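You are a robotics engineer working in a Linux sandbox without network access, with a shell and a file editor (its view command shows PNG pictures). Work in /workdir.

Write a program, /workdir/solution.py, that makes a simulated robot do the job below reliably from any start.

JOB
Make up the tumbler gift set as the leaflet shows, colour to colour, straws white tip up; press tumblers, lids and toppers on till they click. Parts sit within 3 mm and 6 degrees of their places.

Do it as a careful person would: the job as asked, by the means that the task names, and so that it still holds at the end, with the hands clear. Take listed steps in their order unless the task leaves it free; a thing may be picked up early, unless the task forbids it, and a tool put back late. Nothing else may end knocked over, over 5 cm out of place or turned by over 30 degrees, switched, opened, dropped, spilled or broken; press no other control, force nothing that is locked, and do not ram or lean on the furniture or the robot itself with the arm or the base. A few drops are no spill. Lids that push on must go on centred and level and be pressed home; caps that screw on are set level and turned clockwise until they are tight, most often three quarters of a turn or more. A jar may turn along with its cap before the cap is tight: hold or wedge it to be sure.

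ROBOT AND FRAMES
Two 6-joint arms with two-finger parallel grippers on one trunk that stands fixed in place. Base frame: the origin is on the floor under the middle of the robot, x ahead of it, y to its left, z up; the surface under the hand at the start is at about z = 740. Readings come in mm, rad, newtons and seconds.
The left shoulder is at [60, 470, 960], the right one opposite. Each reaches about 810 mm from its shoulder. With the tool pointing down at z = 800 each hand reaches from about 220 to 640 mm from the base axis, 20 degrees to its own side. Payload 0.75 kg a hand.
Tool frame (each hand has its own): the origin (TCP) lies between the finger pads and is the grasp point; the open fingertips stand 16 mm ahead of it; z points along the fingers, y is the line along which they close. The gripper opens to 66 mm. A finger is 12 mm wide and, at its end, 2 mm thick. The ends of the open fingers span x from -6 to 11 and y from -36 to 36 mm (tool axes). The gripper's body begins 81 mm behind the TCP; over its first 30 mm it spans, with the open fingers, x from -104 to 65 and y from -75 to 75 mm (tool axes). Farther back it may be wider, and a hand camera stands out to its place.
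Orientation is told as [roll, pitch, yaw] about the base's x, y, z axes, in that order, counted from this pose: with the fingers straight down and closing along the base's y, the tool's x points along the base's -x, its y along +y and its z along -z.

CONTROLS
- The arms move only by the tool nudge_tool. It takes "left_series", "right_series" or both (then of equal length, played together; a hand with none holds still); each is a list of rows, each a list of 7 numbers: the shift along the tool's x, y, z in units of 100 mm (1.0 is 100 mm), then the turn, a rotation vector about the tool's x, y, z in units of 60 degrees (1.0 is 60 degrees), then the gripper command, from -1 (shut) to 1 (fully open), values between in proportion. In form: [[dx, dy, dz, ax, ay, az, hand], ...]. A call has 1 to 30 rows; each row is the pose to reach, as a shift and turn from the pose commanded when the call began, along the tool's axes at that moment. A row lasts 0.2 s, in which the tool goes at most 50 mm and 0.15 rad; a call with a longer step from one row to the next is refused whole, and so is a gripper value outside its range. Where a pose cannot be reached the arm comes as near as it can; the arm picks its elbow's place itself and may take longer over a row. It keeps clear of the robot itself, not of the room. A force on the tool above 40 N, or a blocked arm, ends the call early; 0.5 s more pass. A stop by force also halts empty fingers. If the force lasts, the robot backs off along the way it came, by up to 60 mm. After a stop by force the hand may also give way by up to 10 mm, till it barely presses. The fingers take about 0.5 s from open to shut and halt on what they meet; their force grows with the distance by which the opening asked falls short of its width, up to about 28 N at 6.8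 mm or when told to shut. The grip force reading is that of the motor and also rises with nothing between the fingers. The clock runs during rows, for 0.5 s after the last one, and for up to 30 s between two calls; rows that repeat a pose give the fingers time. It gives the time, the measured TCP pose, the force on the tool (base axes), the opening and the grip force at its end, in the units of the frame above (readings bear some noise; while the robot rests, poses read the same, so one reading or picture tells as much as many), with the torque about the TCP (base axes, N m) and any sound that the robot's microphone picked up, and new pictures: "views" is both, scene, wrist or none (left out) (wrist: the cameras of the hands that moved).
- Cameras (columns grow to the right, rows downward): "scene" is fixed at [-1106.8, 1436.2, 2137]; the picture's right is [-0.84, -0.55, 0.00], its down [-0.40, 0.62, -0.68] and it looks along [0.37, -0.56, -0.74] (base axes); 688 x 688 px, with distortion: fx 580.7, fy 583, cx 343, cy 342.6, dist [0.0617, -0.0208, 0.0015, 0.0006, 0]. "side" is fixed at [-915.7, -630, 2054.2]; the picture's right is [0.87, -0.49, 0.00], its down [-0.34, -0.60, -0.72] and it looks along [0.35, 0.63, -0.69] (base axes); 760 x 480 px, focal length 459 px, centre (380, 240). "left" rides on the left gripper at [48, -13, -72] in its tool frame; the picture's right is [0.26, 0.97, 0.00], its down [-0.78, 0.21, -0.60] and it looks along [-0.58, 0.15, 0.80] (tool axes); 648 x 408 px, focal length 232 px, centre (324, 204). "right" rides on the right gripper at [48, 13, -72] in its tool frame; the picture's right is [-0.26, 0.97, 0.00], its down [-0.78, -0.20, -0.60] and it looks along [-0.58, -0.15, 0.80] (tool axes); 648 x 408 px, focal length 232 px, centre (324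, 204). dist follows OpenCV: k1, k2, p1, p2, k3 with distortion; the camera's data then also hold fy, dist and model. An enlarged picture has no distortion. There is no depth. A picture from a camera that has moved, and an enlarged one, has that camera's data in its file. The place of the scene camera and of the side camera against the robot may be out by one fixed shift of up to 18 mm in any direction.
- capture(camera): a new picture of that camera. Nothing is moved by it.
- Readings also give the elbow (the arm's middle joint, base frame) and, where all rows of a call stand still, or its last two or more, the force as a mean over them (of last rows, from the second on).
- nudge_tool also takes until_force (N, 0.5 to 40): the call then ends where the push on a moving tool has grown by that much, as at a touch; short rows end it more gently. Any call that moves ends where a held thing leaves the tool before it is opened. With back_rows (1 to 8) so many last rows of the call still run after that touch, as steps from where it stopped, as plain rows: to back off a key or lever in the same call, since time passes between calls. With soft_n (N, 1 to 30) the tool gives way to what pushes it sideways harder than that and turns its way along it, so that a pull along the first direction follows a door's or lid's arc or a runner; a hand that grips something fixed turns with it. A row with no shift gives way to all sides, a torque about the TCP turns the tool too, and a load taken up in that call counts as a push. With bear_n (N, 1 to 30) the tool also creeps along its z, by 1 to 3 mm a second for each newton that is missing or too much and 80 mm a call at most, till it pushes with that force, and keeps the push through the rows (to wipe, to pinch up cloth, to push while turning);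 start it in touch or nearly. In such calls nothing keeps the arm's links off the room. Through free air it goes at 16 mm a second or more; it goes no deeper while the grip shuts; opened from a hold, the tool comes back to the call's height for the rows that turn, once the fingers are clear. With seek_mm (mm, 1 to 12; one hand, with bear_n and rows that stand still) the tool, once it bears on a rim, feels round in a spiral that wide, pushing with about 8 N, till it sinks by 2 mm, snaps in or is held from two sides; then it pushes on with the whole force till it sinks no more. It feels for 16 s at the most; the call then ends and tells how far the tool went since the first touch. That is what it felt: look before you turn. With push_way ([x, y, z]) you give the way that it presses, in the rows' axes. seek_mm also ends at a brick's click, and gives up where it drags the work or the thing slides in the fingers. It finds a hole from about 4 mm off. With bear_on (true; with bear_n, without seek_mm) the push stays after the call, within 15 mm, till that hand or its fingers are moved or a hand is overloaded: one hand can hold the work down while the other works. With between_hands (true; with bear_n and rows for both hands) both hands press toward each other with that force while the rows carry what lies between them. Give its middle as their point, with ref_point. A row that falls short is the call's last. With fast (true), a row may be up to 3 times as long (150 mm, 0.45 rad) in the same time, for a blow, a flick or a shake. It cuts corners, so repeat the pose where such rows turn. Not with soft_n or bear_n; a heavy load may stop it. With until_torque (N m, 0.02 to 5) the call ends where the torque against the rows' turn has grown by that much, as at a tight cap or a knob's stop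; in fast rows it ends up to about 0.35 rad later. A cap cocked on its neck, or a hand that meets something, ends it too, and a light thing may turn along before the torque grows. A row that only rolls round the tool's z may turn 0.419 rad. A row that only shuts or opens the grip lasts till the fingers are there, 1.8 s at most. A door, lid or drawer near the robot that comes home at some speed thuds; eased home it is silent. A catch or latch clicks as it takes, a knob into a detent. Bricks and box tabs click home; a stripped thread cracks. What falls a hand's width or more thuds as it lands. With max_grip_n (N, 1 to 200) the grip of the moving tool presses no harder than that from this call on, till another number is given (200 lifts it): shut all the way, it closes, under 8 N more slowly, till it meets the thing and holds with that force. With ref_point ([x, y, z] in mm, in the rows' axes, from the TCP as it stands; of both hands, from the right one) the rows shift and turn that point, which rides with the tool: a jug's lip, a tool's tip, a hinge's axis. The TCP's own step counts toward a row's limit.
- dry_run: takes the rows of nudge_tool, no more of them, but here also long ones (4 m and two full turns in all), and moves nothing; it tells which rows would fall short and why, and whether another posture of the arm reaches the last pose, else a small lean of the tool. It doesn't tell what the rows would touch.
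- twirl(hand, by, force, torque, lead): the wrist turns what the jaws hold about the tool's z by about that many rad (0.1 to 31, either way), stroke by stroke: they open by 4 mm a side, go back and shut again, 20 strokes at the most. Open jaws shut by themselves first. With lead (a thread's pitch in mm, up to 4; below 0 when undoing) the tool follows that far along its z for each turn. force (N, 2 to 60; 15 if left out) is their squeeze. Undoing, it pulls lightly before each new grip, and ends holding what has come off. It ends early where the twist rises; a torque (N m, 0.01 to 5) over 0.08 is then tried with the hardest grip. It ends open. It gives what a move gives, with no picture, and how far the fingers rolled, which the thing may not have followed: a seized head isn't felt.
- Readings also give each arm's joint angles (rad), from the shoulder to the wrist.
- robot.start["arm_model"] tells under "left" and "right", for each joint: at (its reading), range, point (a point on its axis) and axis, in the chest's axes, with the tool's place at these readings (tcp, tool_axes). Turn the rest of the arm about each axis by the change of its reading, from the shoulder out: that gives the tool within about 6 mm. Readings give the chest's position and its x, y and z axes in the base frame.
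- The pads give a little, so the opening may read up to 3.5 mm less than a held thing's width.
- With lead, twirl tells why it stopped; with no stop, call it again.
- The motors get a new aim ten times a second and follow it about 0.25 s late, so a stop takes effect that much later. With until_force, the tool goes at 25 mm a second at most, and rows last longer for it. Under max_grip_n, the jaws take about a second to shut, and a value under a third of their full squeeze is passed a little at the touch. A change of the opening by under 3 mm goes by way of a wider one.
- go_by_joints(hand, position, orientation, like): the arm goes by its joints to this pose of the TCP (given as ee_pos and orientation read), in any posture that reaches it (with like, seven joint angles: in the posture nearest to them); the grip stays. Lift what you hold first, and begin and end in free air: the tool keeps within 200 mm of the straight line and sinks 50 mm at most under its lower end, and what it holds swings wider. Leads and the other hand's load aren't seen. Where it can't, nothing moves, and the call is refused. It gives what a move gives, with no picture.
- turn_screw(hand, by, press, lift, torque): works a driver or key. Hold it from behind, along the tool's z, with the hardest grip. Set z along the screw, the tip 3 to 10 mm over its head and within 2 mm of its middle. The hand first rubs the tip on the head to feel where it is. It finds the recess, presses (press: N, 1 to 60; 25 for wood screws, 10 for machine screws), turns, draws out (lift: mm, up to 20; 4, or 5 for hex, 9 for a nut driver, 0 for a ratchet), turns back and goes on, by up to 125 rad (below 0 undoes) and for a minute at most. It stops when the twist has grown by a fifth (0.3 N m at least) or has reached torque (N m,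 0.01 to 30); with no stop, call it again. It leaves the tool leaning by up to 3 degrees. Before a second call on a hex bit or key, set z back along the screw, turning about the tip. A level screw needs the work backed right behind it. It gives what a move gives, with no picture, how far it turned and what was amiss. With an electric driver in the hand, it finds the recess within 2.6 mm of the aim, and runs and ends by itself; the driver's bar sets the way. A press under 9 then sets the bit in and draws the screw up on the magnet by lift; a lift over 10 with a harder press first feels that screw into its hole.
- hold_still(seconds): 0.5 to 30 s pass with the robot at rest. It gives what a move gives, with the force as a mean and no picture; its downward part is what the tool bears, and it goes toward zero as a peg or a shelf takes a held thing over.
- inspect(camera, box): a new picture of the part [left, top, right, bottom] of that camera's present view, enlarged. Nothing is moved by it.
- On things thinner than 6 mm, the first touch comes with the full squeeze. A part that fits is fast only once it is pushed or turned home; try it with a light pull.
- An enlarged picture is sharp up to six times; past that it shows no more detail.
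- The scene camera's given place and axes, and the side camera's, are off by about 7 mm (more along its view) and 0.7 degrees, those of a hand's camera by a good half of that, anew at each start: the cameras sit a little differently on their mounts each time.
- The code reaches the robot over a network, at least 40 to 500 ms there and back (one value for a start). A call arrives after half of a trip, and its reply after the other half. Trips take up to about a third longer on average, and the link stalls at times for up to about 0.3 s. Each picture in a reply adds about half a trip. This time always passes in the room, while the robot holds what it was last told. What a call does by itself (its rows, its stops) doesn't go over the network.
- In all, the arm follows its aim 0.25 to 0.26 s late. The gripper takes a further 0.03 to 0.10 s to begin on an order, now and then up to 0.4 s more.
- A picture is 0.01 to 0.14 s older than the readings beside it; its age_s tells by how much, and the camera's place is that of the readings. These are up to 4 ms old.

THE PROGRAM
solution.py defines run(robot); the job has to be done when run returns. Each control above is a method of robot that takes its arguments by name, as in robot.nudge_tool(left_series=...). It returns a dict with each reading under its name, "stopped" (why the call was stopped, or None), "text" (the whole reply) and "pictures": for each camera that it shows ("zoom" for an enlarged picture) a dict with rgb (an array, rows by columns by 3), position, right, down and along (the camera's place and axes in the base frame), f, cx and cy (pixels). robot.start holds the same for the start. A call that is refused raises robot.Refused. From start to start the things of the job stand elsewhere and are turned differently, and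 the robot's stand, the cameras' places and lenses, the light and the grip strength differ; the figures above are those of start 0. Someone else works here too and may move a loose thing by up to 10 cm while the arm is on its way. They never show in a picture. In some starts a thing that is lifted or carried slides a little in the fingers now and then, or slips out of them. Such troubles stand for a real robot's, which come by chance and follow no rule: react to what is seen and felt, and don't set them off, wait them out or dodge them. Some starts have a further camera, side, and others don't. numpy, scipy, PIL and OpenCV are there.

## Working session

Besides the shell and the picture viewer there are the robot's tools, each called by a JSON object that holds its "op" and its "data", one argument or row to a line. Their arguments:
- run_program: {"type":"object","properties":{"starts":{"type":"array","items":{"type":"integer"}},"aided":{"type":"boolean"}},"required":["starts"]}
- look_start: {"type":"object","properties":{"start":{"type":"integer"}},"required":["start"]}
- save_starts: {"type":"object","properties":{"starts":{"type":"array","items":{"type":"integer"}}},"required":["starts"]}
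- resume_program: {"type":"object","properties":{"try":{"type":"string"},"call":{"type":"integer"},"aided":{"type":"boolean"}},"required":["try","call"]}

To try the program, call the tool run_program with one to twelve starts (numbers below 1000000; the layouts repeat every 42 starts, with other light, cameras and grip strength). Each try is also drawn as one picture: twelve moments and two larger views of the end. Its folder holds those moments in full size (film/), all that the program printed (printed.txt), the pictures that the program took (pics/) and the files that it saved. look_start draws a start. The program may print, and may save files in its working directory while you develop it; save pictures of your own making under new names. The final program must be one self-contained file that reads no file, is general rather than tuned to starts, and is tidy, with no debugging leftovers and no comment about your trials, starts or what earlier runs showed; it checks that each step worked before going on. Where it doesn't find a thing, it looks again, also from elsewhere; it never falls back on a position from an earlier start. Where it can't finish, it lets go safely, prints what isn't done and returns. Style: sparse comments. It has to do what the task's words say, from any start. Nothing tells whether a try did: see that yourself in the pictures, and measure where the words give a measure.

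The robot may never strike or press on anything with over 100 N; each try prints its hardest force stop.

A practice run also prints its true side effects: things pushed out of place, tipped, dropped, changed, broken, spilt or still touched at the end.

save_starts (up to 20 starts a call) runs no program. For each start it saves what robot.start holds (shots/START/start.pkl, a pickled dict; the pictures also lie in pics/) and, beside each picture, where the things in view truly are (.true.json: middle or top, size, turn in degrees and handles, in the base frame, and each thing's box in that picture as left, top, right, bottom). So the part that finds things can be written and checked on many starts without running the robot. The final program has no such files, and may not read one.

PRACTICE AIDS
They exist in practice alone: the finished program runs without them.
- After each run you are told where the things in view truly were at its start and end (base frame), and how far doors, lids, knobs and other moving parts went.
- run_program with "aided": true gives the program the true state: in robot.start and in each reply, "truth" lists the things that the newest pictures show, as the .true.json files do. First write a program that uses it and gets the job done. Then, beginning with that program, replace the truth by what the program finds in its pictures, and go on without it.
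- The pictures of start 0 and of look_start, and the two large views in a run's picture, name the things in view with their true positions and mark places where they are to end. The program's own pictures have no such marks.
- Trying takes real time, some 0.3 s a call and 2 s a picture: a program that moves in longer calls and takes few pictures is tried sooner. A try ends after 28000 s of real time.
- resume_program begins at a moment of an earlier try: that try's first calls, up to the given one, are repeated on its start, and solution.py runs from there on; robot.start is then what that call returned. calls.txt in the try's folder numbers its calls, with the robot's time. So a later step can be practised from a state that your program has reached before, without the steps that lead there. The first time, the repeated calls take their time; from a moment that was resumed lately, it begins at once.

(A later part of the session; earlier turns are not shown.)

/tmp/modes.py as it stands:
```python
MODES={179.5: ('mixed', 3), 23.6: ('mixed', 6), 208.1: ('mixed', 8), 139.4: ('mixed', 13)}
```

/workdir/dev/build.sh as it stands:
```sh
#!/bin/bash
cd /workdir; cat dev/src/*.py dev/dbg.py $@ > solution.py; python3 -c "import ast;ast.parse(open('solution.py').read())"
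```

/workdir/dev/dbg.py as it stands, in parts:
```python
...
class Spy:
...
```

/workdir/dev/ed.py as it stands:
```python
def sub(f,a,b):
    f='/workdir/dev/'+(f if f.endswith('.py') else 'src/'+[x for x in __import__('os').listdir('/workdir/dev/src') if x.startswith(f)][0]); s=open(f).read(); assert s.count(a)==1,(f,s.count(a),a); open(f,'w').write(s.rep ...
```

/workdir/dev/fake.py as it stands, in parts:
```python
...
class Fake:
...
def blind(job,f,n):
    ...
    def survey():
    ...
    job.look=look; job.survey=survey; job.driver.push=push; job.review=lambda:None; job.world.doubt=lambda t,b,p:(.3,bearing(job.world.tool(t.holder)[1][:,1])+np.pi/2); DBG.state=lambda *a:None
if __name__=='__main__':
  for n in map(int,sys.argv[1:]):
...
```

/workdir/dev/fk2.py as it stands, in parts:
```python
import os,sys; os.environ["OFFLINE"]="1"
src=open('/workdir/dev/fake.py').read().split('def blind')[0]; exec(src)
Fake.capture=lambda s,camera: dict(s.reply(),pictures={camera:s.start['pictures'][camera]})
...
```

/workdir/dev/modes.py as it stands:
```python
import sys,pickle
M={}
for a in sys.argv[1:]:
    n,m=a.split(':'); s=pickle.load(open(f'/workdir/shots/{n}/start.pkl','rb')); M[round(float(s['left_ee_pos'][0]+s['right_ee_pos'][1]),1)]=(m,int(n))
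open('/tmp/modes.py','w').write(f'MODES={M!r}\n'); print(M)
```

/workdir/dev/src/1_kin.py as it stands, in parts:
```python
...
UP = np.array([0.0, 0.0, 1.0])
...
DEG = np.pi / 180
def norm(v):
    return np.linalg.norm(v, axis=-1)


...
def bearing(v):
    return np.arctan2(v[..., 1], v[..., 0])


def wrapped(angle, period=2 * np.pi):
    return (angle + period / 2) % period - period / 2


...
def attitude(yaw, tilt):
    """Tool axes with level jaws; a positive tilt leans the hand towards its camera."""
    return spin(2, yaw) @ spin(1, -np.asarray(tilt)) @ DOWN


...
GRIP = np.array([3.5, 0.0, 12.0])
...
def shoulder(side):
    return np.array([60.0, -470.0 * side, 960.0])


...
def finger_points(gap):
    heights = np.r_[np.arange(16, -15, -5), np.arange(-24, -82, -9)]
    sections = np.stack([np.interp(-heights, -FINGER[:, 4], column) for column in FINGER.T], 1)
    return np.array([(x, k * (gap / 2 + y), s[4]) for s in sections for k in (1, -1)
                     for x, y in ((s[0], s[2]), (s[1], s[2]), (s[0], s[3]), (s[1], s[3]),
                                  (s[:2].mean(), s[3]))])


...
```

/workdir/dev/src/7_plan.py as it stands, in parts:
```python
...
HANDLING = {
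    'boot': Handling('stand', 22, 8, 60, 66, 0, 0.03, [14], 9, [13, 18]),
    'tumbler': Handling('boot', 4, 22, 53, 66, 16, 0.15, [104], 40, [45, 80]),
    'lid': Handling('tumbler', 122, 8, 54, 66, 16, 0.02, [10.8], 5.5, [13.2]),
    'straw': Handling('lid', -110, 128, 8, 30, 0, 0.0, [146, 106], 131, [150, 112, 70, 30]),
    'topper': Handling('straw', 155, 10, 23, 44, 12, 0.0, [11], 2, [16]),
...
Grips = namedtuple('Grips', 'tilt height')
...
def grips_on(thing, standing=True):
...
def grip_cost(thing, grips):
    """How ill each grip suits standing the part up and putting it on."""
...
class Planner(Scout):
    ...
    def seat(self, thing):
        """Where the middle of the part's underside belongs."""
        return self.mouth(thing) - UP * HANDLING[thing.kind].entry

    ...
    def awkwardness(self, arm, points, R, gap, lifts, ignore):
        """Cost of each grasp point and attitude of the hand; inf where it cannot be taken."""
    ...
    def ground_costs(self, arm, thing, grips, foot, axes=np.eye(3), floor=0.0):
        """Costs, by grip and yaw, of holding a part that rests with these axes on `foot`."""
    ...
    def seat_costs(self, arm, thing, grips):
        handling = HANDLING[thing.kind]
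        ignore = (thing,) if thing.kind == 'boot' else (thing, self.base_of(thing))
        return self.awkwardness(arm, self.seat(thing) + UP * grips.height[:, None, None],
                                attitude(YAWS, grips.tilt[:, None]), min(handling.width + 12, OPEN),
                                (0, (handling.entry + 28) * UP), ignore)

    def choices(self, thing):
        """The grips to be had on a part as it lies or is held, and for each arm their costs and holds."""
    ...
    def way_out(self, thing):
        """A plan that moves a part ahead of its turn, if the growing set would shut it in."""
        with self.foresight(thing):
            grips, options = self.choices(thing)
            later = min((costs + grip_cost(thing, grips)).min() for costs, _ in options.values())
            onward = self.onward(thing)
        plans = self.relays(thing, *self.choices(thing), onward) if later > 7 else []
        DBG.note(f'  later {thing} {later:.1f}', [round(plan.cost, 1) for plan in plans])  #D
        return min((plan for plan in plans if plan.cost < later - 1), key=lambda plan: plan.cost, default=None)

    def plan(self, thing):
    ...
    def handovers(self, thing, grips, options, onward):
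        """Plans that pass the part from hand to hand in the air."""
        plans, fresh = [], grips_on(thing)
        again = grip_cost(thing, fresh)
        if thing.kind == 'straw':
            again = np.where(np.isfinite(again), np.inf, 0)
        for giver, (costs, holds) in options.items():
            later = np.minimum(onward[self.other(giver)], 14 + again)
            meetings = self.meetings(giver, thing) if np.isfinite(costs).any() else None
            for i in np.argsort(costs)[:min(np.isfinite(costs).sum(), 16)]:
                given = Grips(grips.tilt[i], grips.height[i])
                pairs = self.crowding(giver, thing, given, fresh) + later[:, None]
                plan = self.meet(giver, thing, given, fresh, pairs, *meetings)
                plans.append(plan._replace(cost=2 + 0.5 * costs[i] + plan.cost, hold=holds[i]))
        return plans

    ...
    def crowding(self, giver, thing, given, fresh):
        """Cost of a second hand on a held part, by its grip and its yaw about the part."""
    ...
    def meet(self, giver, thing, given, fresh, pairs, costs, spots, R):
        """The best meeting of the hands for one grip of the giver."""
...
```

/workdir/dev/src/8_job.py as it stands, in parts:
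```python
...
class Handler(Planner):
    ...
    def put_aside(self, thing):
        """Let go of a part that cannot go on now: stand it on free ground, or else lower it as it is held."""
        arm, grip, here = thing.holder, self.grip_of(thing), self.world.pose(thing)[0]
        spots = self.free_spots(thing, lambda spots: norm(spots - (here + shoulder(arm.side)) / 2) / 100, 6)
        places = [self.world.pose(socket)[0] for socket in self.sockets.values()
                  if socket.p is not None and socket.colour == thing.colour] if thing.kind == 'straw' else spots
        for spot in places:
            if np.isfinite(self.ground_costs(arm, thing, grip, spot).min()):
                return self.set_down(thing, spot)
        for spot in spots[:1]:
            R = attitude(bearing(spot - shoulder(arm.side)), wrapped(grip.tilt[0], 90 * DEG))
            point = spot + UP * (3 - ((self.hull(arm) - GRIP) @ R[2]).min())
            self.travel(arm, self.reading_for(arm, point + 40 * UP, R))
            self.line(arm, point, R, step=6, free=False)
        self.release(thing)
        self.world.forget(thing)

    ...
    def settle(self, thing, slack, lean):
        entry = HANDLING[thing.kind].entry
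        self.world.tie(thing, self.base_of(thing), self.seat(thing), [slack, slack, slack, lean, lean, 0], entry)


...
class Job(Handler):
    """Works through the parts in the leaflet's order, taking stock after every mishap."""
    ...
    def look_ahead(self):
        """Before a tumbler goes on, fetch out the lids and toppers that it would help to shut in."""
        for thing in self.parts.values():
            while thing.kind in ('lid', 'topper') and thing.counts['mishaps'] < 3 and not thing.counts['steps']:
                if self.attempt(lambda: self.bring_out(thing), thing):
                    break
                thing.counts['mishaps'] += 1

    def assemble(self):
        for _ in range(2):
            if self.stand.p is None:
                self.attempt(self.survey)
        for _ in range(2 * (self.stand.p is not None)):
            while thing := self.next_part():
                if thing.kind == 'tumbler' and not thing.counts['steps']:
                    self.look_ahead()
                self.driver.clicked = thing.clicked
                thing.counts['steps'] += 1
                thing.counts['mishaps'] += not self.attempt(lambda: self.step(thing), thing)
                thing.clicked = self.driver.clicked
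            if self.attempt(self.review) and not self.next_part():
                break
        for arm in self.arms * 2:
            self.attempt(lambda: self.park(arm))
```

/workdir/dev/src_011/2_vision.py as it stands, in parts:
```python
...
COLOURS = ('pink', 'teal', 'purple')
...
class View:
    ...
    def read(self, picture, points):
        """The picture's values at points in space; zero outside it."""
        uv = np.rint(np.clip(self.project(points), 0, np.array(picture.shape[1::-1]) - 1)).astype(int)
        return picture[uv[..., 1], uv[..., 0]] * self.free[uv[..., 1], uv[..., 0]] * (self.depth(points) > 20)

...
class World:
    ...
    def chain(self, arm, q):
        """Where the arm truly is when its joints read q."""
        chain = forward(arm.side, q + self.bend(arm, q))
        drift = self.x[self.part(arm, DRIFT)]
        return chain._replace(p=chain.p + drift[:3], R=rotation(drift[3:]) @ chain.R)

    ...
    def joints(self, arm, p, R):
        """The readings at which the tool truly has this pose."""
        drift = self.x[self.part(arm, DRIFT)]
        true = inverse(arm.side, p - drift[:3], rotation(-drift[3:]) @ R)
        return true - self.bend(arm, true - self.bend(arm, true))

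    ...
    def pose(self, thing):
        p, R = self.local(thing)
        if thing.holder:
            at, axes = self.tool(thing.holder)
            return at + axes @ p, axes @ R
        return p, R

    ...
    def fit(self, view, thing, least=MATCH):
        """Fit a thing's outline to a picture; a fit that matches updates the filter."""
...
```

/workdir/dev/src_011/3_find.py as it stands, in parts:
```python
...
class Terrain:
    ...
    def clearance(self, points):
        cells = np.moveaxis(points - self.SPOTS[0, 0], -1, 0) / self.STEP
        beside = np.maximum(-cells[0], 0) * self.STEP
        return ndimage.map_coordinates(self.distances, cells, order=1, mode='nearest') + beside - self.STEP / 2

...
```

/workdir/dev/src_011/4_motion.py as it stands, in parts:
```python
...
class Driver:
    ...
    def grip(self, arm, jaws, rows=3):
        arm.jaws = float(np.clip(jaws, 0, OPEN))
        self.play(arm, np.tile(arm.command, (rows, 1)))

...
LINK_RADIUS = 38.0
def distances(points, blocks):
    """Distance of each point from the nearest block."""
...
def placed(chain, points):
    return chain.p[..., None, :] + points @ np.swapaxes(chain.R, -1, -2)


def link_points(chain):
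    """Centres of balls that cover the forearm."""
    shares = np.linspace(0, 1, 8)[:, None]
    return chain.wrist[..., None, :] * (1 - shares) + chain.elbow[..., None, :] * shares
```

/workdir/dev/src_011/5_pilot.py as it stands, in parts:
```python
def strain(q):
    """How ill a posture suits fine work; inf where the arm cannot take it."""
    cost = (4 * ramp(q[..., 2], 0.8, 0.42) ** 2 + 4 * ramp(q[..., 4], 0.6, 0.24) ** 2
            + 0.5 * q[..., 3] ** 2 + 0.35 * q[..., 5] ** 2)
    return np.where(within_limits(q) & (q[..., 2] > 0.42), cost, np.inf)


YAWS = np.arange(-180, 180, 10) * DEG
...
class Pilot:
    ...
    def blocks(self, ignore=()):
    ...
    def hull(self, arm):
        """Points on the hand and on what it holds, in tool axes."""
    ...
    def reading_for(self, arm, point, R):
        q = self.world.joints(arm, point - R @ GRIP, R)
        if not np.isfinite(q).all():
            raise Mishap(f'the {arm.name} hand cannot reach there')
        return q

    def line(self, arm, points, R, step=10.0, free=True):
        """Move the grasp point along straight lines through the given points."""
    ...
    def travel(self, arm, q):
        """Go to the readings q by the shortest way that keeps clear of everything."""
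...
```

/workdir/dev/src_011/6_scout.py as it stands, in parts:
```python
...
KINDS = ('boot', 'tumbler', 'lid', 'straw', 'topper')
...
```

```bash
cd /workdir; export OMP_NUM_THREADS=1 OPENBLAS_NUM_THREADS=1; grep -E "^\[[0-9]+\] +(held|[a-z]+ [a-z]+:)" /tmp/f12.txt | cut -c1-170 | sed -n 1,60p; cat > /tmp/a.py <<'E'
import sys; n=int(sys.argv[1]); kind=sys.argv[2]; col=sys.argv[3]; sys.argv=['x']
exec(open('/workdir/dev/fake.py').read().split("if __name__")[0])
f=Fake(n); job=Job(Spy(f)); blind(job,f,n); job.survey()
t=job.parts[kind,col]
print(job.world.pose(job.stand)[0], job.world.pose(t)[0])
for k in KINDS[:KINDS.index(kind)]:
    for c in COLOURS:
        x=job.parts[k,c]; job.settle(x,.1,.1); x.seated=True
print(job.seat(t))
g,o=job.choices(t)
print(g.tilt/DEG); print(g.height)
for a in job.arms: print(a.name,o[a][0],'\n',job.seat_costs(a,t,g).min(1))
print(grip_cost(t,g))
print(job.plan(t))
E
python3 /tmp/a.py 12 straw teal
```

```text
[2] purple boot: left cost 2.4 tilt 10 yaw 20 h 19 axis z 1.00 None None
[8]   held cost 1.5 tilt 10 h 19 None None None
[16] teal boot: left cost 3.0 tilt 20 yaw -30 h 20 axis z 1.00 None None
[23]   held cost 1.6 tilt 20 h 19 None None None
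[32] pink boot: left cost 2.2 tilt 10 yaw -20 h 19 axis z 1.00 None None
[38]   held cost 1.6 tilt 10 h 19 None None None
[46] purple tumbler: left cost 0.5 tilt 20 yaw 40 h 110 axis z 1.00 None None
[52]   held cost 0.2 tilt 20 h 110 None None None
[62] teal tumbler: left cost 0.0 tilt 10 yaw 10 h 109 axis z 1.00 None None
[68]   held cost 0.0 tilt 10 h 109 None None None
[78] pink tumbler: left cost 0.0 tilt 10 yaw 0 h 109 axis z 1.00 None None
[84]   held cost 0.0 tilt 10 h 108 None None None
[93] purple lid: right cost 5.2 tilt 40 yaw -20 h 17 axis z 1.00 None None
[99]   held cost 1.9 tilt 40 h 17 None None None
[108] teal lid: left cost 0.1 tilt 10 yaw -50 h 16 axis z 1.00 None None
[114]   held cost 0.0 tilt 10 h 15 None None None
[124] pink lid: right cost 2.5 tilt 0 yaw 40 h 15 axis z 1.00 [366. -84. 742.] None
[130]   held cost 2.3 tilt -0 h 15 [366. -84. 742.] None None
[135] pink lid: left cost 0.2 tilt 20 yaw -60 h 16 axis z 1.00 None None
[142]   held cost 0.2 tilt 20 h 16 None None None
[151] purple straw: left cost 1.6 tilt 40 yaw -70 h 153 axis z 1.00 None None
[157]   held cost 0.9 tilt 40 h 152 None None None
[165] teal straw: right cost 17.3 tilt 10 yaw 30 h 151 axis z 1.00 None [300.   0. 930.]
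[171]   held cost 17.3 tilt 10 h 151 None [300.   0. 930.] (np.float64(112.53638998762517), array([-0.4, -0.7, -0.6]))
[190] pink straw: left cost 5.0 tilt 60 yaw -80 h 153 axis z 1.00 None None
[196]   held cost 4.1 tilt 60 h 153 None None None
[205] purple topper: left cost 0.8 tilt 20 yaw -100 h 17 axis z 1.00 None None
[211]   held cost 0.2 tilt 20 h 17 None None None
[220] pink topper: left cost 0.0 tilt 10 yaw -50 h 16 axis z 1.00 None None
[226]   held cost 0.0 tilt 10 h 16 None None None
[519.6 141.9 740. ] [ 530. -176.  744.]
[519.6 141.9 778. ]
[-70. -60. -50. -40. -30. -20. -10.   0.  10.  20.  30.  40.  50.  60.  70. -70. -60. -50. -40. -30. -20. -10.   0.  10.  20.  30.  40.  50.  60.  70.]
[152.5 152.8 152.8 152.6 152.2 151.6 150.9 150.  150.9 151.6 152.2 152.6 152.8 152.8 152.5 112.5 112.8 112.8 112.6 112.2 111.6 110.9 110.  110.9 111.6 112.2 112.6 112.8 112.8 112.5]
left [inf inf inf inf inf inf inf inf inf inf inf inf inf inf inf inf inf inf inf inf inf inf inf inf inf inf inf inf inf inf] 
 [1.6 1.5 1.5 1.6 1.9 3.3 inf inf inf 1.1 0.  0.4 1.3 1.9 2.4 inf inf inf inf inf inf inf inf inf inf inf inf inf inf inf]
right [1.2 1.1 1.  1.  0.9 0.9 1.  0.7 0.  0.  0.  0.7 1.6 1.8 2.1 2.3 2.  1.4 1.1 0.8 0.8 0.7 0.  0.  0.  0.6 1.1 1.7 2.6 4.6] 
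 [inf inf inf inf inf inf inf inf inf inf inf inf inf inf inf inf inf inf inf inf inf inf inf inf inf inf inf inf inf inf]
[4.8 4.4 4.  3.6 3.2 2.8 2.4 0.2 0.  0.  0.2 0.7 1.4 2.2 3.4 inf inf inf inf inf inf inf inf inf inf inf inf inf inf inf]
Plan(cost=np.float64(17.330417340805706), hold=Hold(arm=<__main__.Arm object at 0x7f29e8a5f890>, height=np.float64(150.89429598921694), R=array([[-0.9, -0.5,  0.2],
       [-0.5,  0.9,  0.1],
       [-0.2,  0. , -1. ]])), spot=None, meeting=(array([300.,   0., 930.]), array([[-0.5, -0.8,  0.4],
       [-0.8,  0.6,  0.3],
       [-0.5, -0.2, -0.9]])), taker=Hold(arm=<__main__.Arm object at 0x7f29e8270830>, height=np.float64(112.53638998762517), R=array([[-0.5, -0.8, -0.4],
       [-0.4,  0.6, -0.7],
       [ 0.8, -0.2, -0.6]])))
```

```bash
cd /workdir; export OMP_NUM_THREADS=1 OPENBLAS_NUM_THREADS=1; for a in "4 lid pink" "11 topper pink" "14 lid pink" "14 lid teal" "15 topper purple" "0 topper purple"; do echo == $a; python3 /tmp/a.py $a 2>&1 | grep -v -e '^ *\[-70' -e '^\[1' -e File -e '\^' -e '^  ' | cut -c1-150| head -6; done
```

```text
== 4 lid pink
[481.   0. 740.] [577. -22. 740.]
[481.  86. 888.]
left [inf inf inf inf inf inf inf inf inf inf inf inf inf inf inf] 
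 [1.3 1.2 1.1 1.  1.  1.1 1.5 4.1 0.  0.  0.  0.6 1.5 1.7 2. ]
right [inf inf inf inf inf inf inf inf inf inf inf inf inf inf inf] 
 [1.7 1.7 1.8 2.7 inf inf inf inf inf inf inf 0.1 0.5 1.3 2. ]
== 11 topper pink
Traceback (most recent call last):
ModuleNotFoundError: No module named 'rep'
== 14 lid pink
[481. 200. 740.] [591.  66. 740.]
[481. 286. 888.]
left [inf inf inf inf inf inf inf inf inf inf inf inf inf inf inf] 
 [0.8 0.7 0.5 0.4 0.1 0.  0.  0.  0.  0.  0.3 1.2 1.9 2.1 2.2]
right [inf inf inf inf inf inf inf inf inf inf inf inf inf inf inf] 
 [inf inf inf inf inf inf inf inf inf inf inf inf inf inf inf]
== 14 lid teal
[481. 200. 740.] [632. -67. 740.]
[481. 200. 888.]
left [inf inf inf inf inf inf inf inf inf inf inf inf inf inf inf] 
 [1.6 0.9 0.7 0.6 0.5 0.3 0.  0.  0.  0.  0.1 1.  1.8 2.1 3.4]
right [ inf  inf  inf 11.9  inf  inf  inf  inf  inf  inf  inf  9.4  inf  inf  inf] 
 [15.8  inf  inf  inf  inf  inf  inf  inf  inf  inf  inf  inf  inf  inf 13.5]
== 15 topper purple
[490. 116. 740.] [590.  28. 740.]
[490.  30. 933.]
left [inf inf inf inf inf inf inf inf inf inf inf inf inf inf inf] 
 [1.5 1.4 1.4 1.5 1.8 3.2 inf inf inf 0.8 0.  0.  0.8 1.5 1.9]
right [inf inf inf inf inf inf inf inf inf inf inf inf inf inf inf] 
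 [1.6 1.6 1.7 2.  3.7 inf inf inf inf inf 1.7 0.  0.5 1.4 1.9]
== 0 topper purple
[481. 200. 740.] [577. 173. 740.]
[481. 114. 933.]
left [ inf  inf  inf 17.2  inf 21.8  inf  inf  inf  inf  inf 20.2 19.3  inf  inf] 
 [1.3 1.2 1.1 1.1 1.1 1.2 1.5 4.  0.  0.  0.  0.4 1.2 1.7 2. ]
right [inf inf inf inf inf inf inf inf inf inf inf inf inf inf inf] 
 [1.8 1.9 2.7 inf inf inf inf inf inf inf inf inf 0.2 0.8 1.6]
```

```bash
cd /workdir/dev; export OMP_NUM_THREADS=1 OPENBLAS_NUM_THREADS=1; grep -h -e MISHAP -e END -e LIMIT /tmp/f19.txt /tmp/f2?.txt; for n in $(seq 16 29); do grep later /tmp/f$n.txt | sed 's/np.float64//g' | awk -v n=$n '$5>4.5||$5=="inf"{print n, $0}'; done | cut -c1-150; cat > br.py <<'E'
import sys; A=sys.argv[1:]; sys.argv=['x']
exec(open('/workdir/dev/fake.py').read().split("if __name__")[0])
for a in A:
  n,kind,col=a.split(':'); n=int(n)
  f=Fake(n); job=Job(Spy(f)); blind(job,f,n); job.survey(); t=job.parts[kind,col]; foot=job.world.pose(t)[0]
  print('==',a,job.world.pose(job.stand)[0],foot,[(str(o),np.round(job.world.pose(o)[0][:2])) for o in job.parts.values() if o is not t and norm(job.world.pose(o)[0]-foot)<150])
  g=grips_on(t); berth=HANDLING[kind].berth; rows=[]
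  for arm in job.arms:
    R=attitude(YAWS,g.tilt[:,None]); pts=foot+UP*g.height[:,None,None]; C=job.ground_costs(arm,t,g,foot)+grip_cost(t,g)[:,None]
    q=job.world.joints(arm,pts-R@GRIP,R); e=strain(q); fit=np.isfinite(e); chain=job.world.chain(arm,np.where(fit[...,None],q,0.5))
    fingers,body,links=placed(chain,finger_points(berth)),placed(chain,arm.body),link_points(chain)
    r=(e,q[...,2],distances(fingers,job.blocks([t])).min(-1),job.clearance(body,[t]).min(-1),job.clearance(links).min(-1)-LINK_RADIUS,job.terrain.clearance(fingers).min(-1),job.terrain.clearance(body).min(-1))
    rows+=[(C[i,k],arm.side,g.tilt[i]/DEG,YAWS[k]/DEG,*[x[i,k] for x in r]) for i,k in zip(*np.nonzero(np.isfinite(C)))]
  print('cost side tilt yaw strain elbow near body links tfing tbody'); print(np.array(sorted(rows)[:4]))
E
python3 br.py 4:lid:pink 8:topper:purple 15:topper:purple 14:lid:teal
```

```text
END 19 426 712 64 []
END 20 414 682 47 []
END 21 412 677 52 []
END 22 428 733 76 []
21 [45]   later pink lid inf [(3.8), (4.2), (3.7), (3.8), (3.6), (4.5), (3.7), (4.1)]
23 [45]   later pink lid 8.7 [(5.4), (8.0), (5.6), (10.6), (5.5), (5.6), (5.6), (15.0)]
== 4:lid:pink [481.   0. 740.] [577. -22. 740.] []
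cost side tilt yaw strain elbow near body links tfing tbody
[[   3.9    1.    30.    20.     0.7    0.7    5.    25.    64.2    6.3   49.7]
 [   5.3    1.    30.    30.     0.2    0.7    3.4   25.    71.5    6.3   49.1]
 [   9.7    1.    40.    10.     0.6    0.8    5.9    8.5   72.4    6.4   33.5]
 [  11.2    1.   -30.  -160.     2.4    0.7    2.6   22.3   69.8    5.8   47.3]]
== 8:topper:purple [489.   94.8 740. ] [581.  48. 740.] []
cost side tilt yaw strain elbow near body links tfing tbody
[[  1.4  -1.   30.  -10.    0.4   0.7   8.5  25.2  84.8   6.5  35.2]
 [  1.7  -1.   30.  -20.    0.1   0.8   7.3  25.2  90.3   6.5  33.2]
 [  3.9  -1.   30.  -30.    0.    0.9   4.5  25.2  93.8   6.5  32.6]
 [  4.6  -1.   30.  -40.    0.    0.9   3.9  25.2  75.9   6.5  33.4]]
== 15:topper:purple [490. 116. 740.] [590.  28. 740.] []
cost side tilt yaw strain elbow near body links tfing tbody
[[  1.9  -1.   30.  -30.    0.5   0.7   8.2  25.2  68.3   6.5  23.9]
 [  3.   -1.   30.  -40.    0.3   0.7   5.7  25.2  69.8   6.5  24.8]
 [  6.   -1.   30.  -50.    0.6   0.7   4.5  25.2  68.1   6.5  14.8]
 [  7.6  -1.  -30.  160.    2.9   0.7   6.3  22.5  65.6   6.   39.3]]
== 14:lid:teal [481. 200. 740.] [632. -67. 740.] [('pink lid', array([591.,  66.])), ('teal straw', array([ 530., -126.])), ('pink topper', array([ 574., -196.]))]
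cost side tilt yaw strain elbow near body links tfing tbody
[[  11.2    1.    40.    60.     0.5    0.8   28.1    6.6   24.6   -1.2   27.5]
 [  12.9    1.    40.    50.     0.3    0.9   35.9    6.1    4.1    2.5   27.7]
 [  17.1    1.   -40.  -130.     2.6    0.9   28.4    6.2    6.9    1.3   21.3]]grep: /tmp/f25.txt: No such file or directory
grep: /tmp/f26.txt: No such file or directory
grep: /tmp/f27.txt: No such file or directory
grep: /tmp/f28.txt: No such file or directory
grep: /tmp/f29.txt: No such file or directory
```

```bash
cd /workdir; export OMP_NUM_THREADS=1 OPENBLAS_NUM_THREADS=1; cat > /tmp/e.py <<'E'
exec(open('/workdir/dev/ed.py').read())
sub('7','''            meetings = self.meetings(giver, thing) if np.isfinite(costs).any() else None
            for i in np.argsort(costs)[:min(np.isfinite(costs).sum(), 16)]:
                given = Grips(grips.tilt[i], grips.height[i])
                pairs = self.crowding(giver, thing, given, fresh) + later[:, None]
                plan = self.meet(giver, thing, given, fresh, pairs, *meetings)
''','''            given = {i: Grips(grips.tilt[i], grips.height[i]) for i in np.argsort(costs)[:60] if costs[i] < np.inf}
            pairs = {i: self.crowding(giver, thing, grip, fresh) + later[:, None] for i, grip in given.items()}
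            meetings = self.meetings(giver, thing) if given else None
            for i in sorted(given, key=lambda i: 0.5 * costs[i] + pairs[i].min())[:16]:
                plan = self.meet(giver, thing, given[i], fresh, pairs[i], *meetings)
''')
sub('8','''        for spot in spots[:1]:
            R = attitude(bearing(spot - shoulder(arm.side)), wrapped(grip.tilt[0], 90 * DEG))
            point = spot + UP * (3 - ((self.hull(arm) - GRIP) @ R[2]).min())
            self.travel(arm, self.reading_for(arm, point + 40 * UP, R))
            self.line(arm, point, R, step=6, free=False)
''','''        R = attitude(YAWS, wrapped(grip.tilt[0], 90 * DEG))
        for spot in spots:
            point = spot + UP * (3 - ((self.hull(arm) - GRIP) @ R[0, 2]).min())
            costs = self.awkwardness(arm, point + 10 * UP, R, arm.gap, (0, 30 * UP), [thing])
            if np.isfinite(costs.min()):
                self.travel(arm, self.reading_for(arm, point + 40 * UP, R[costs.argmin()]))
                self.line(arm, point, R[costs.argmin()], step=6, free=False)
                break
''')
sub('8',"if thing.kind == 'tumbler' and not thing.counts['steps']:","if thing.kind in ('boot', 'tumbler') and not thing.counts['steps']:")
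sub('8','"""Before a tumbler goes on, fetch out the lids and toppers that it would help to shut in."""','"""Fetch out the lids and toppers that the growing set would shut in."""')
sub('7','[round(plan.cost, 1) for plan in plans]','np.array([plan.cost for plan in plans])')
E
pkill -f fake.py; sleep 1; pkill -f fake.py; sleep 1; pkill -f fake.py; sleep 1; pkill -f fake.py; sleep 1; pkill -f fake.py; python3 /tmp/e.py; rm /tmp/f?.txt /tmp/f??.txt; cat > dev/fakeall.sh <<'E'
#!/bin/bash
export OMP_NUM_THREADS=1 OPENBLAS_NUM_THREADS=1
cd /workdir; echo $@ | tr ' ' '\n' | xargs -P2 -I{} sh -c "python3 dev/fake.py {} > /tmp/f$TAG{}.txt 2>&1"
E
chmod +x dev/fakeall.sh; ps aux | grep fake.py | head -3; timeout 575 dev/fakeall.sh 12 4 8 15 14 23 24 25 26 27 28 29;  grep -h -e MISHAP -e END -e LIMIT -e Error /tmp/f?.txt /tmp/f??.txt
```

```text
agent     6352  0.0  0.0   4320  2660 ?        S    19:51   0:00 grep fake.py
END 4 409 668 61 []
END 8 441 742 89 []
END 12 426 743 79 []
END 14 461 795 94 []
END 15 495 856 104 []
END 23 453 782 99 []
END 24 457 777 97 []
END 25 402 665 46 []
END 26 432 733 70 []
END 27 445 737 69 []
END 28 428 724 71 []
END 29 461 774 78 []
```

```bash
cd /workdir; for n in 12 4 8 15 14 23 24 25 26 27 28 29; do grep -E "^\[[0-9]+\] [a-z]+ [a-z]+: " /tmp/f$n.txt | awk -v n=$n '$6>7{print n,$0}'; grep later /tmp/f$n.txt | awk -v n=$n '$5>7||$5=="inf"{print n, $0}'; done | cut -c1-130; python3 dev/modes.py 3:mixed 6:mixed 8:mixed 13:mixed; dev/build.sh /tmp/modes.py dev/m2.py; (nohup sh -c 'for n in 0 1 2 3 5 6 7 9 10 11 13 16 17 18 19 20 21 22; do OMP_NUM_THREADS=1 OPENBLAS_NUM_THREADS=1 python3 dev/fake.py $n > /tmp/f$n.txt 2>&1; done; for n in 3 5 7 9 10 11 12 14; do FALL=1 OMP_NUM_THREADS=1 OPENBLAS_NUM_THREADS=1 python3 dev/fake.py $n > /tmp/fF$n.txt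 2>&1; done' >/dev/null 2>&1 &)
```

```text
4 [2]   later pink lid inf [7.2 7.  9.9 inf inf 7.8 inf 8.8]
8 [2]   later purple topper inf [5.3 5.4 5.6 5.7 5.  5.5 5.1 5.9]
15 [13] purple boot: left cost 10.0 tilt 0 yaw -70 h 18 axis z 1.00 [348. 630. 742.] None
15 [182] teal straw: right cost 7.3 tilt 60 yaw -240 h 153 axis z 1.00 None None
15 [2]   later purple topper inf [7.8 7.6 7.3 7.1 7.4 7.2 7.  6.6]
14 [116] teal lid: right cost 14.2 tilt 40 yaw 60 h 17 axis z 1.00 [288. 132. 742.] None
14 [2]   later pink lid inf [ 5.5  5.3  5.2  5.4 10.7  5.7  3.9  5.4]
14 [12]   later teal lid 11.2 [15.8 14.6 15.  15.1 14.6 15.2 14.  21.4]
14 [25]   later teal lid 11.2 [15.8 14.6 15.  15.1 14.6 15.2 14.  21.4]
14 [39]   later teal lid 11.2 [15.8 14.6 15.  15.1 14.6 15.2 14.  21.4]
14 [53]   later teal lid 11.2 [15.8 14.6 15.  15.1 14.6 15.2 14.  21.4]
14 [69]   later teal lid 11.2 [15.8 14.6 15.  15.1 14.6 15.2 14.  21.4]
14 [84]   later teal lid 11.2 [15.8 14.6 15.  15.1 14.6 15.2 14.  21.4]
23 [2]   later pink lid 8.7 [4.98 5.45 5.57 5.5  5.39 5.13 7.3  6.97]
25 [143] purple straw: right cost 7.7 tilt -70 yaw 90 h 153 axis z 1.00 None None
26 [191] pink straw: right cost 7.1 tilt 60 yaw -230 h 153 axis z 1.00 None None
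26 [2]   later purple topper inf [20.01 20.03 19.99 18.82 19.77 19.77 19.78 19.78]
27 [2]   later pink topper 10.6 [4.8 4.3 5.5 4.  5.2 4.6 4.4 5.1]
27 [12]   later purple topper inf [11.  11.2 11.3 10.7 10.9 10.6 10.3 10.5]
29 [30] pink boot: right cost 7.8 tilt 50 yaw 80 h 21 axis z 1.00 None None
{179.5: ('mixed', 3), 23.6: ('mixed', 6), 208.1: ('mixed', 8), 139.4: ('mixed', 13)}
```

{"op": "run_program", "data": {
  "starts": [3,6,8,13],
  "aided": true
}}

```text
start 3: the program ran to its end; ended at 1875 s after 929 calls; force stops 1, the hardest at 40 N; side effects: none; picture: runs/012_start3/film.png
truly, at the start (base frame, mm): gift stand middle [463.0, 118.0, 755.0], turned 85.0 degrees; pink boot middle [447.0, 339.0, 757.0], turned -104.0 degrees; pink straw middle [435.0, -226.0, 826.0], turned -90.0 degrees; teal boot middle [530.0, 314.0, 757.0], turned -90.0 degrees; teal straw middle [530.0, -226.0, 826.0], turned -90.0 degrees; purple boot middle [349.0, 72.0, 753.0], turned -97.0 degrees; purple straw middle [340.0, -226.0, 826.0], turned -90.0 degrees; pink skinny tumbler middle [340.0, 498.0, 805.0], turned -13.0 degrees; pink straw lid middle [522.0, -153.0, 753.0], turned 2.0 degrees; pink straw topper middle [314.0, -10.0, 752.0], turned 80.0 degrees; teal skinny tumbler middle [358.0, 385.0, 809.0], turned 96.0 degrees; teal straw lid middle [408.0, -102.0, 753.0], turned -106.0 degrees; teal straw topper middle [465.0, -289.0, 752.0], turned 41.0 degrees; purple skinny tumbler middle [708.0, 429.0, 805.0], turned 39.0 degrees; purple straw lid middle [346.0, 174.0, 749.0], turned 127.0 degrees; purple straw topper middle [642.0, -167.0, 752.0], turned 82.0 degrees
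truly, at the end (base frame, mm): gift stand middle [459.0, 122.0, 755.0], turned 88.0 degrees; pink boot middle [451.0, 36.0, 775.0], turned -151.0 degrees; pink straw middle [451.0, 36.0, 861.0], turned -108.0 degrees; teal boot middle [454.0, 121.0, 775.0], turned -109.0 degrees; teal straw middle [453.0, 121.0, 861.0], turned 8.0 degrees; purple boot middle [458.0, 208.0, 775.0], turned -86.0 degrees; purple straw middle [416.0, -172.0, 748.0], turned -52.0 degrees; pink skinny tumbler middle [451.0, 36.0, 831.0], turned -72.0 degrees; pink straw lid middle [451.0, 36.0, 897.0], turned 36.0 degrees; pink straw topper middle [451.0, 36.0, 946.0], turned 70.0 degrees; teal skinny tumbler middle [454.0, 121.0, 831.0], turned 67.0 degrees; teal straw lid middle [454.0, 121.0, 897.0], turned -106.0 degrees; teal straw topper middle [454.0, 122.0, 946.0], turned 11.0 degrees; purple skinny tumbler middle [458.0, 208.0, 831.0], turned 72.0 degrees; purple straw lid middle [458.0, 208.0, 897.0], turned -142.0 degrees; purple straw topper middle [642.0, -167.0, 752.0], turned 82.0 degrees
test drop
test drop
the left arm was stopped: stopped in row 5 (left hand): the held thing left the tool; the commanded pose is now the measured one
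test drop
the pink straw does not go in
test drop
the purple straw is out of reach
the purple straw is out of reach
the purple straw is out of reach
the purple straw is out of reach
the purple straw is out of reach
the purple straw is out of reach
the right arm was stopped: stopped in row 10 (right hand): the force on the tool passed its limit at 40 N (the readings are from after the stop); the commanded pose is now the measured one
test drop
mixed not done: ['purple straw', 'purple topper']
calls 929 wall 3066 sim 1875.2

start 6: the program ran to its end; ended at 1298 s after 679 calls; force stops 0; side effects: none; picture: runs/012_start6/film.png
truly, at the start (base frame, mm): gift stand middle [531.0, -44.0, 755.0], turned -88.0 degrees; pink boot middle [474.0, 208.0, 757.0], turned 123.0 degrees; pink straw middle [415.0, -367.0, 826.0], turned -93.0 degrees; teal boot middle [410.0, 42.0, 753.0], turned 2.0 degrees; teal straw middle [510.0, -372.0, 826.0], turned -93.0 degrees; purple boot middle [384.0, 191.0, 757.0], turned -93.0 degrees; purple straw middle [320.0, -362.0, 826.0], turned -93.0 degrees; pink skinny tumbler middle [703.0, 322.0, 805.0], turned 69.0 degrees; pink straw lid middle [537.0, -279.0, 753.0], turned -139.0 degrees; pink straw topper middle [373.0, -27.0, 752.0], turned -3.0 degrees; teal skinny tumbler middle [316.0, 46.0, 805.0], turned 148.0 degrees; teal straw lid middle [463.0, -439.0, 749.0], turned -179.0 degrees; teal straw topper middle [375.0, -321.0, 756.0], turned 119.0 degrees; purple skinny tumbler middle [464.0, 353.0, 805.0], turned 126.0 degrees; purple straw lid middle [422.0, -249.0, 753.0], turned -93.0 degrees; purple straw topper middle [340.0, -124.0, 752.0], turned 129.0 degrees
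truly, at the end (base frame, mm): gift stand middle [531.0, -44.0, 755.0], turned -88.0 degrees; pink boot middle [534.0, 42.0, 775.0], turned 84.0 degrees; pink straw middle [534.0, 42.0, 861.0], turned 14.0 degrees; teal boot middle [538.0, -44.0, 775.0], turned -69.0 degrees; teal straw middle [636.0, -28.0, 744.0], turned 178.0 degrees; purple boot middle [541.0, -129.0, 775.0], turned -82.0 degrees; purple straw middle [540.0, -129.0, 861.0], turned -61.0 degrees; pink skinny tumbler middle [534.0, 42.0, 831.0], turned 9.0 degrees; pink straw lid middle [534.0, 42.0, 897.0], turned -56.0 degrees; pink straw topper middle [534.0, 42.0, 946.0], turned -24.0 degrees; teal skinny tumbler middle [538.0, -44.0, 831.0], turned 128.0 degrees; teal straw lid middle [538.0, -44.0, 897.0], turned 172.0 degrees; teal straw topper middle [377.0, -323.0, 756.0], turned 120.0 degrees; purple skinny tumbler middle [541.0, -129.0, 831.0], turned 45.0 degrees; purple straw lid middle [541.0, -129.0, 897.0], turned -155.0 degrees; purple straw topper middle [541.0, -129.0, 946.0], turned 60.0 degrees
the purple boot is not where it was
test drop
test drop
the teal straw is out of reach
the teal straw is out of reach
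the teal straw is out of reach
the teal straw is out of reach
the teal straw is out of reach
the teal straw is out of reach
test drop
mixed not done: ['teal straw', 'teal topper']
calls 679 wall 2036 sim 1297.5

start 8: the program ran to its end; ended at 1235 s after 647 calls; force stops 0; side effects: none; picture: runs/012_start8/film.png
truly, at the start (base frame, mm): gift stand middle [483.0, 95.0, 755.0], turned -92.0 degrees; pink boot middle [357.0, 154.0, 753.0], turned 133.0 degrees; pink straw middle [435.0, -226.0, 826.0], turned -90.0 degrees; teal boot middle [413.0, 345.0, 757.0], turned -134.0 degrees; teal straw middle [530.0, -226.0, 826.0], turned -90.0 degrees; purple boot middle [362.0, 496.0, 753.0], turned 170.0 degrees; purple straw middle [340.0, -226.0, 826.0], turned -90.0 degrees; pink skinny tumbler middle [590.0, 224.0, 805.0], turned -171.0 degrees; pink straw lid middle [351.0, 45.0, 749.0], turned 57.0 degrees; pink straw topper middle [630.0, -281.0, 752.0], turned 66.0 degrees; teal skinny tumbler middle [325.0, 324.0, 809.0], turned -77.0 degrees; teal straw lid middle [475.0, -367.0, 749.0], turned 10.0 degrees; teal straw topper middle [373.0, -40.0, 752.0], turned 146.0 degrees; purple skinny tumbler middle [516.0, 415.0, 809.0], turned -30.0 degrees; purple straw lid middle [428.0, -167.0, 753.0], turned 75.0 degrees; purple straw topper middle [581.0, 48.0, 752.0], turned 60.0 degrees
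truly, at the end (base frame, mm): gift stand middle [483.0, 95.0, 755.0], turned -92.0 degrees; pink boot middle [492.0, 180.0, 775.0], turned 151.0 degrees; pink straw middle [491.0, 180.0, 861.0], turned -79.0 degrees; teal boot middle [489.0, 96.0, 775.0], turned 145.0 degrees; teal straw middle [579.0, 11.0, 744.0], turned 140.0 degrees; purple boot middle [487.0, 10.0, 775.0], turned -172.0 degrees; purple straw middle [487.0, 11.0, 861.0], turned -121.0 degrees; pink skinny tumbler middle [492.0, 180.0, 831.0], turned 169.0 degrees; pink straw lid middle [492.0, 180.0, 897.0], turned 97.0 degrees; pink straw topper middle [492.0, 180.0, 946.0], turned 136.0 degrees; teal skinny tumbler middle [489.0, 96.0, 831.0], turned -88.0 degrees; teal straw lid middle [489.0, 96.0, 897.0], turned 94.0 degrees; teal straw topper middle [373.0, -40.0, 752.0], turned 146.0 degrees; purple skinny tumbler middle [487.0, 10.0, 831.0], turned -72.0 degrees; purple straw lid middle [487.0, 10.0, 897.0], turned 154.0 degrees; purple straw topper middle [487.0, 11.0, 946.0], turned 11.0 degrees
test drop
test drop
test drop
the teal straw is out of reach
the teal straw is out of reach
the teal straw is out of reach
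the teal straw is out of reach
the teal straw is out of reach
the teal straw is out of reach
mixed not done: ['teal straw', 'teal topper']
calls 647 wall 1951 sim 1234.9

start 13: the program ran to its end; ended at 1912 s after 778 calls; force stops 0; side effects: none; picture: runs/012_start13/film.png
truly, at the start (base frame, mm): gift stand middle [523.0, 99.0, 755.0], turned -112.0 degrees; pink boot middle [352.0, 324.0, 757.0], turned 140.0 degrees; pink straw middle [435.0, -226.0, 826.0], turned -90.0 degrees; teal boot middle [512.0, 312.0, 757.0], turned 93.0 degrees; teal straw middle [530.0, -226.0, 826.0], turned -90.0 degrees; purple boot middle [638.0, 418.0, 753.0], turned 165.0 degrees; purple straw middle [340.0, -226.0, 826.0], turned -90.0 degrees; pink skinny tumbler middle [322.0, 508.0, 805.0], turned -176.0 degrees; pink straw lid middle [495.0, -144.0, 753.0], turned -68.0 degrees; pink straw topper middle [715.0, -266.0, 752.0], turned -71.0 degrees; teal skinny tumbler middle [360.0, 161.0, 805.0], turned 134.0 degrees; teal straw lid middle [328.0, -36.0, 749.0], turned 47.0 degrees; teal straw topper middle [345.0, -297.0, 752.0], turned -166.0 degrees; purple skinny tumbler middle [422.0, 509.0, 805.0], turned -131.0 degrees; purple straw lid middle [549.0, -279.0, 751.0], turned -93.0 degrees; purple straw topper middle [469.0, -300.0, 752.0], turned 30.0 degrees
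truly, at the end (base frame, mm): gift stand middle [523.0, 99.0, 755.0], turned -112.0 degrees; pink boot middle [561.0, 175.0, 775.0], turned 122.0 degrees; pink straw middle [561.0, 175.0, 861.0], turned 150.0 degrees; teal boot middle [528.0, 98.0, 775.0], turned 71.0 degrees; teal straw middle [528.0, 97.0, 861.0], turned 131.0 degrees; purple boot middle [498.0, 17.0, 775.0], turned 147.0 degrees; purple straw middle [497.0, 16.0, 861.0], turned -134.0 degrees; pink skinny tumbler middle [561.0, 175.0, 831.0], turned -64.0 degrees; pink straw lid middle [561.0, 175.0, 897.0], turned -39.0 degrees; pink straw topper middle [561.0, 175.0, 946.0], turned -21.0 degrees; teal skinny tumbler middle [528.0, 98.0, 831.0], turned 140.0 degrees; teal straw lid middle [528.0, 98.0, 897.0], turned 66.0 degrees; teal straw topper middle [528.0, 98.0, 946.0], turned -126.0 degrees; purple skinny tumbler middle [498.0, 17.0, 831.0], turned -156.0 degrees; purple straw lid middle [498.0, 17.0, 897.0], turned -103.0 degrees; purple straw topper middle [498.0, 19.0, 946.0], turned 109.0 degrees
the purple boot is not where it was
test drop
the teal tumbler is not where it was
test drop
test drop
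test drop
mixed not done: []
calls 778 wall 2943 sim 1911.8
```

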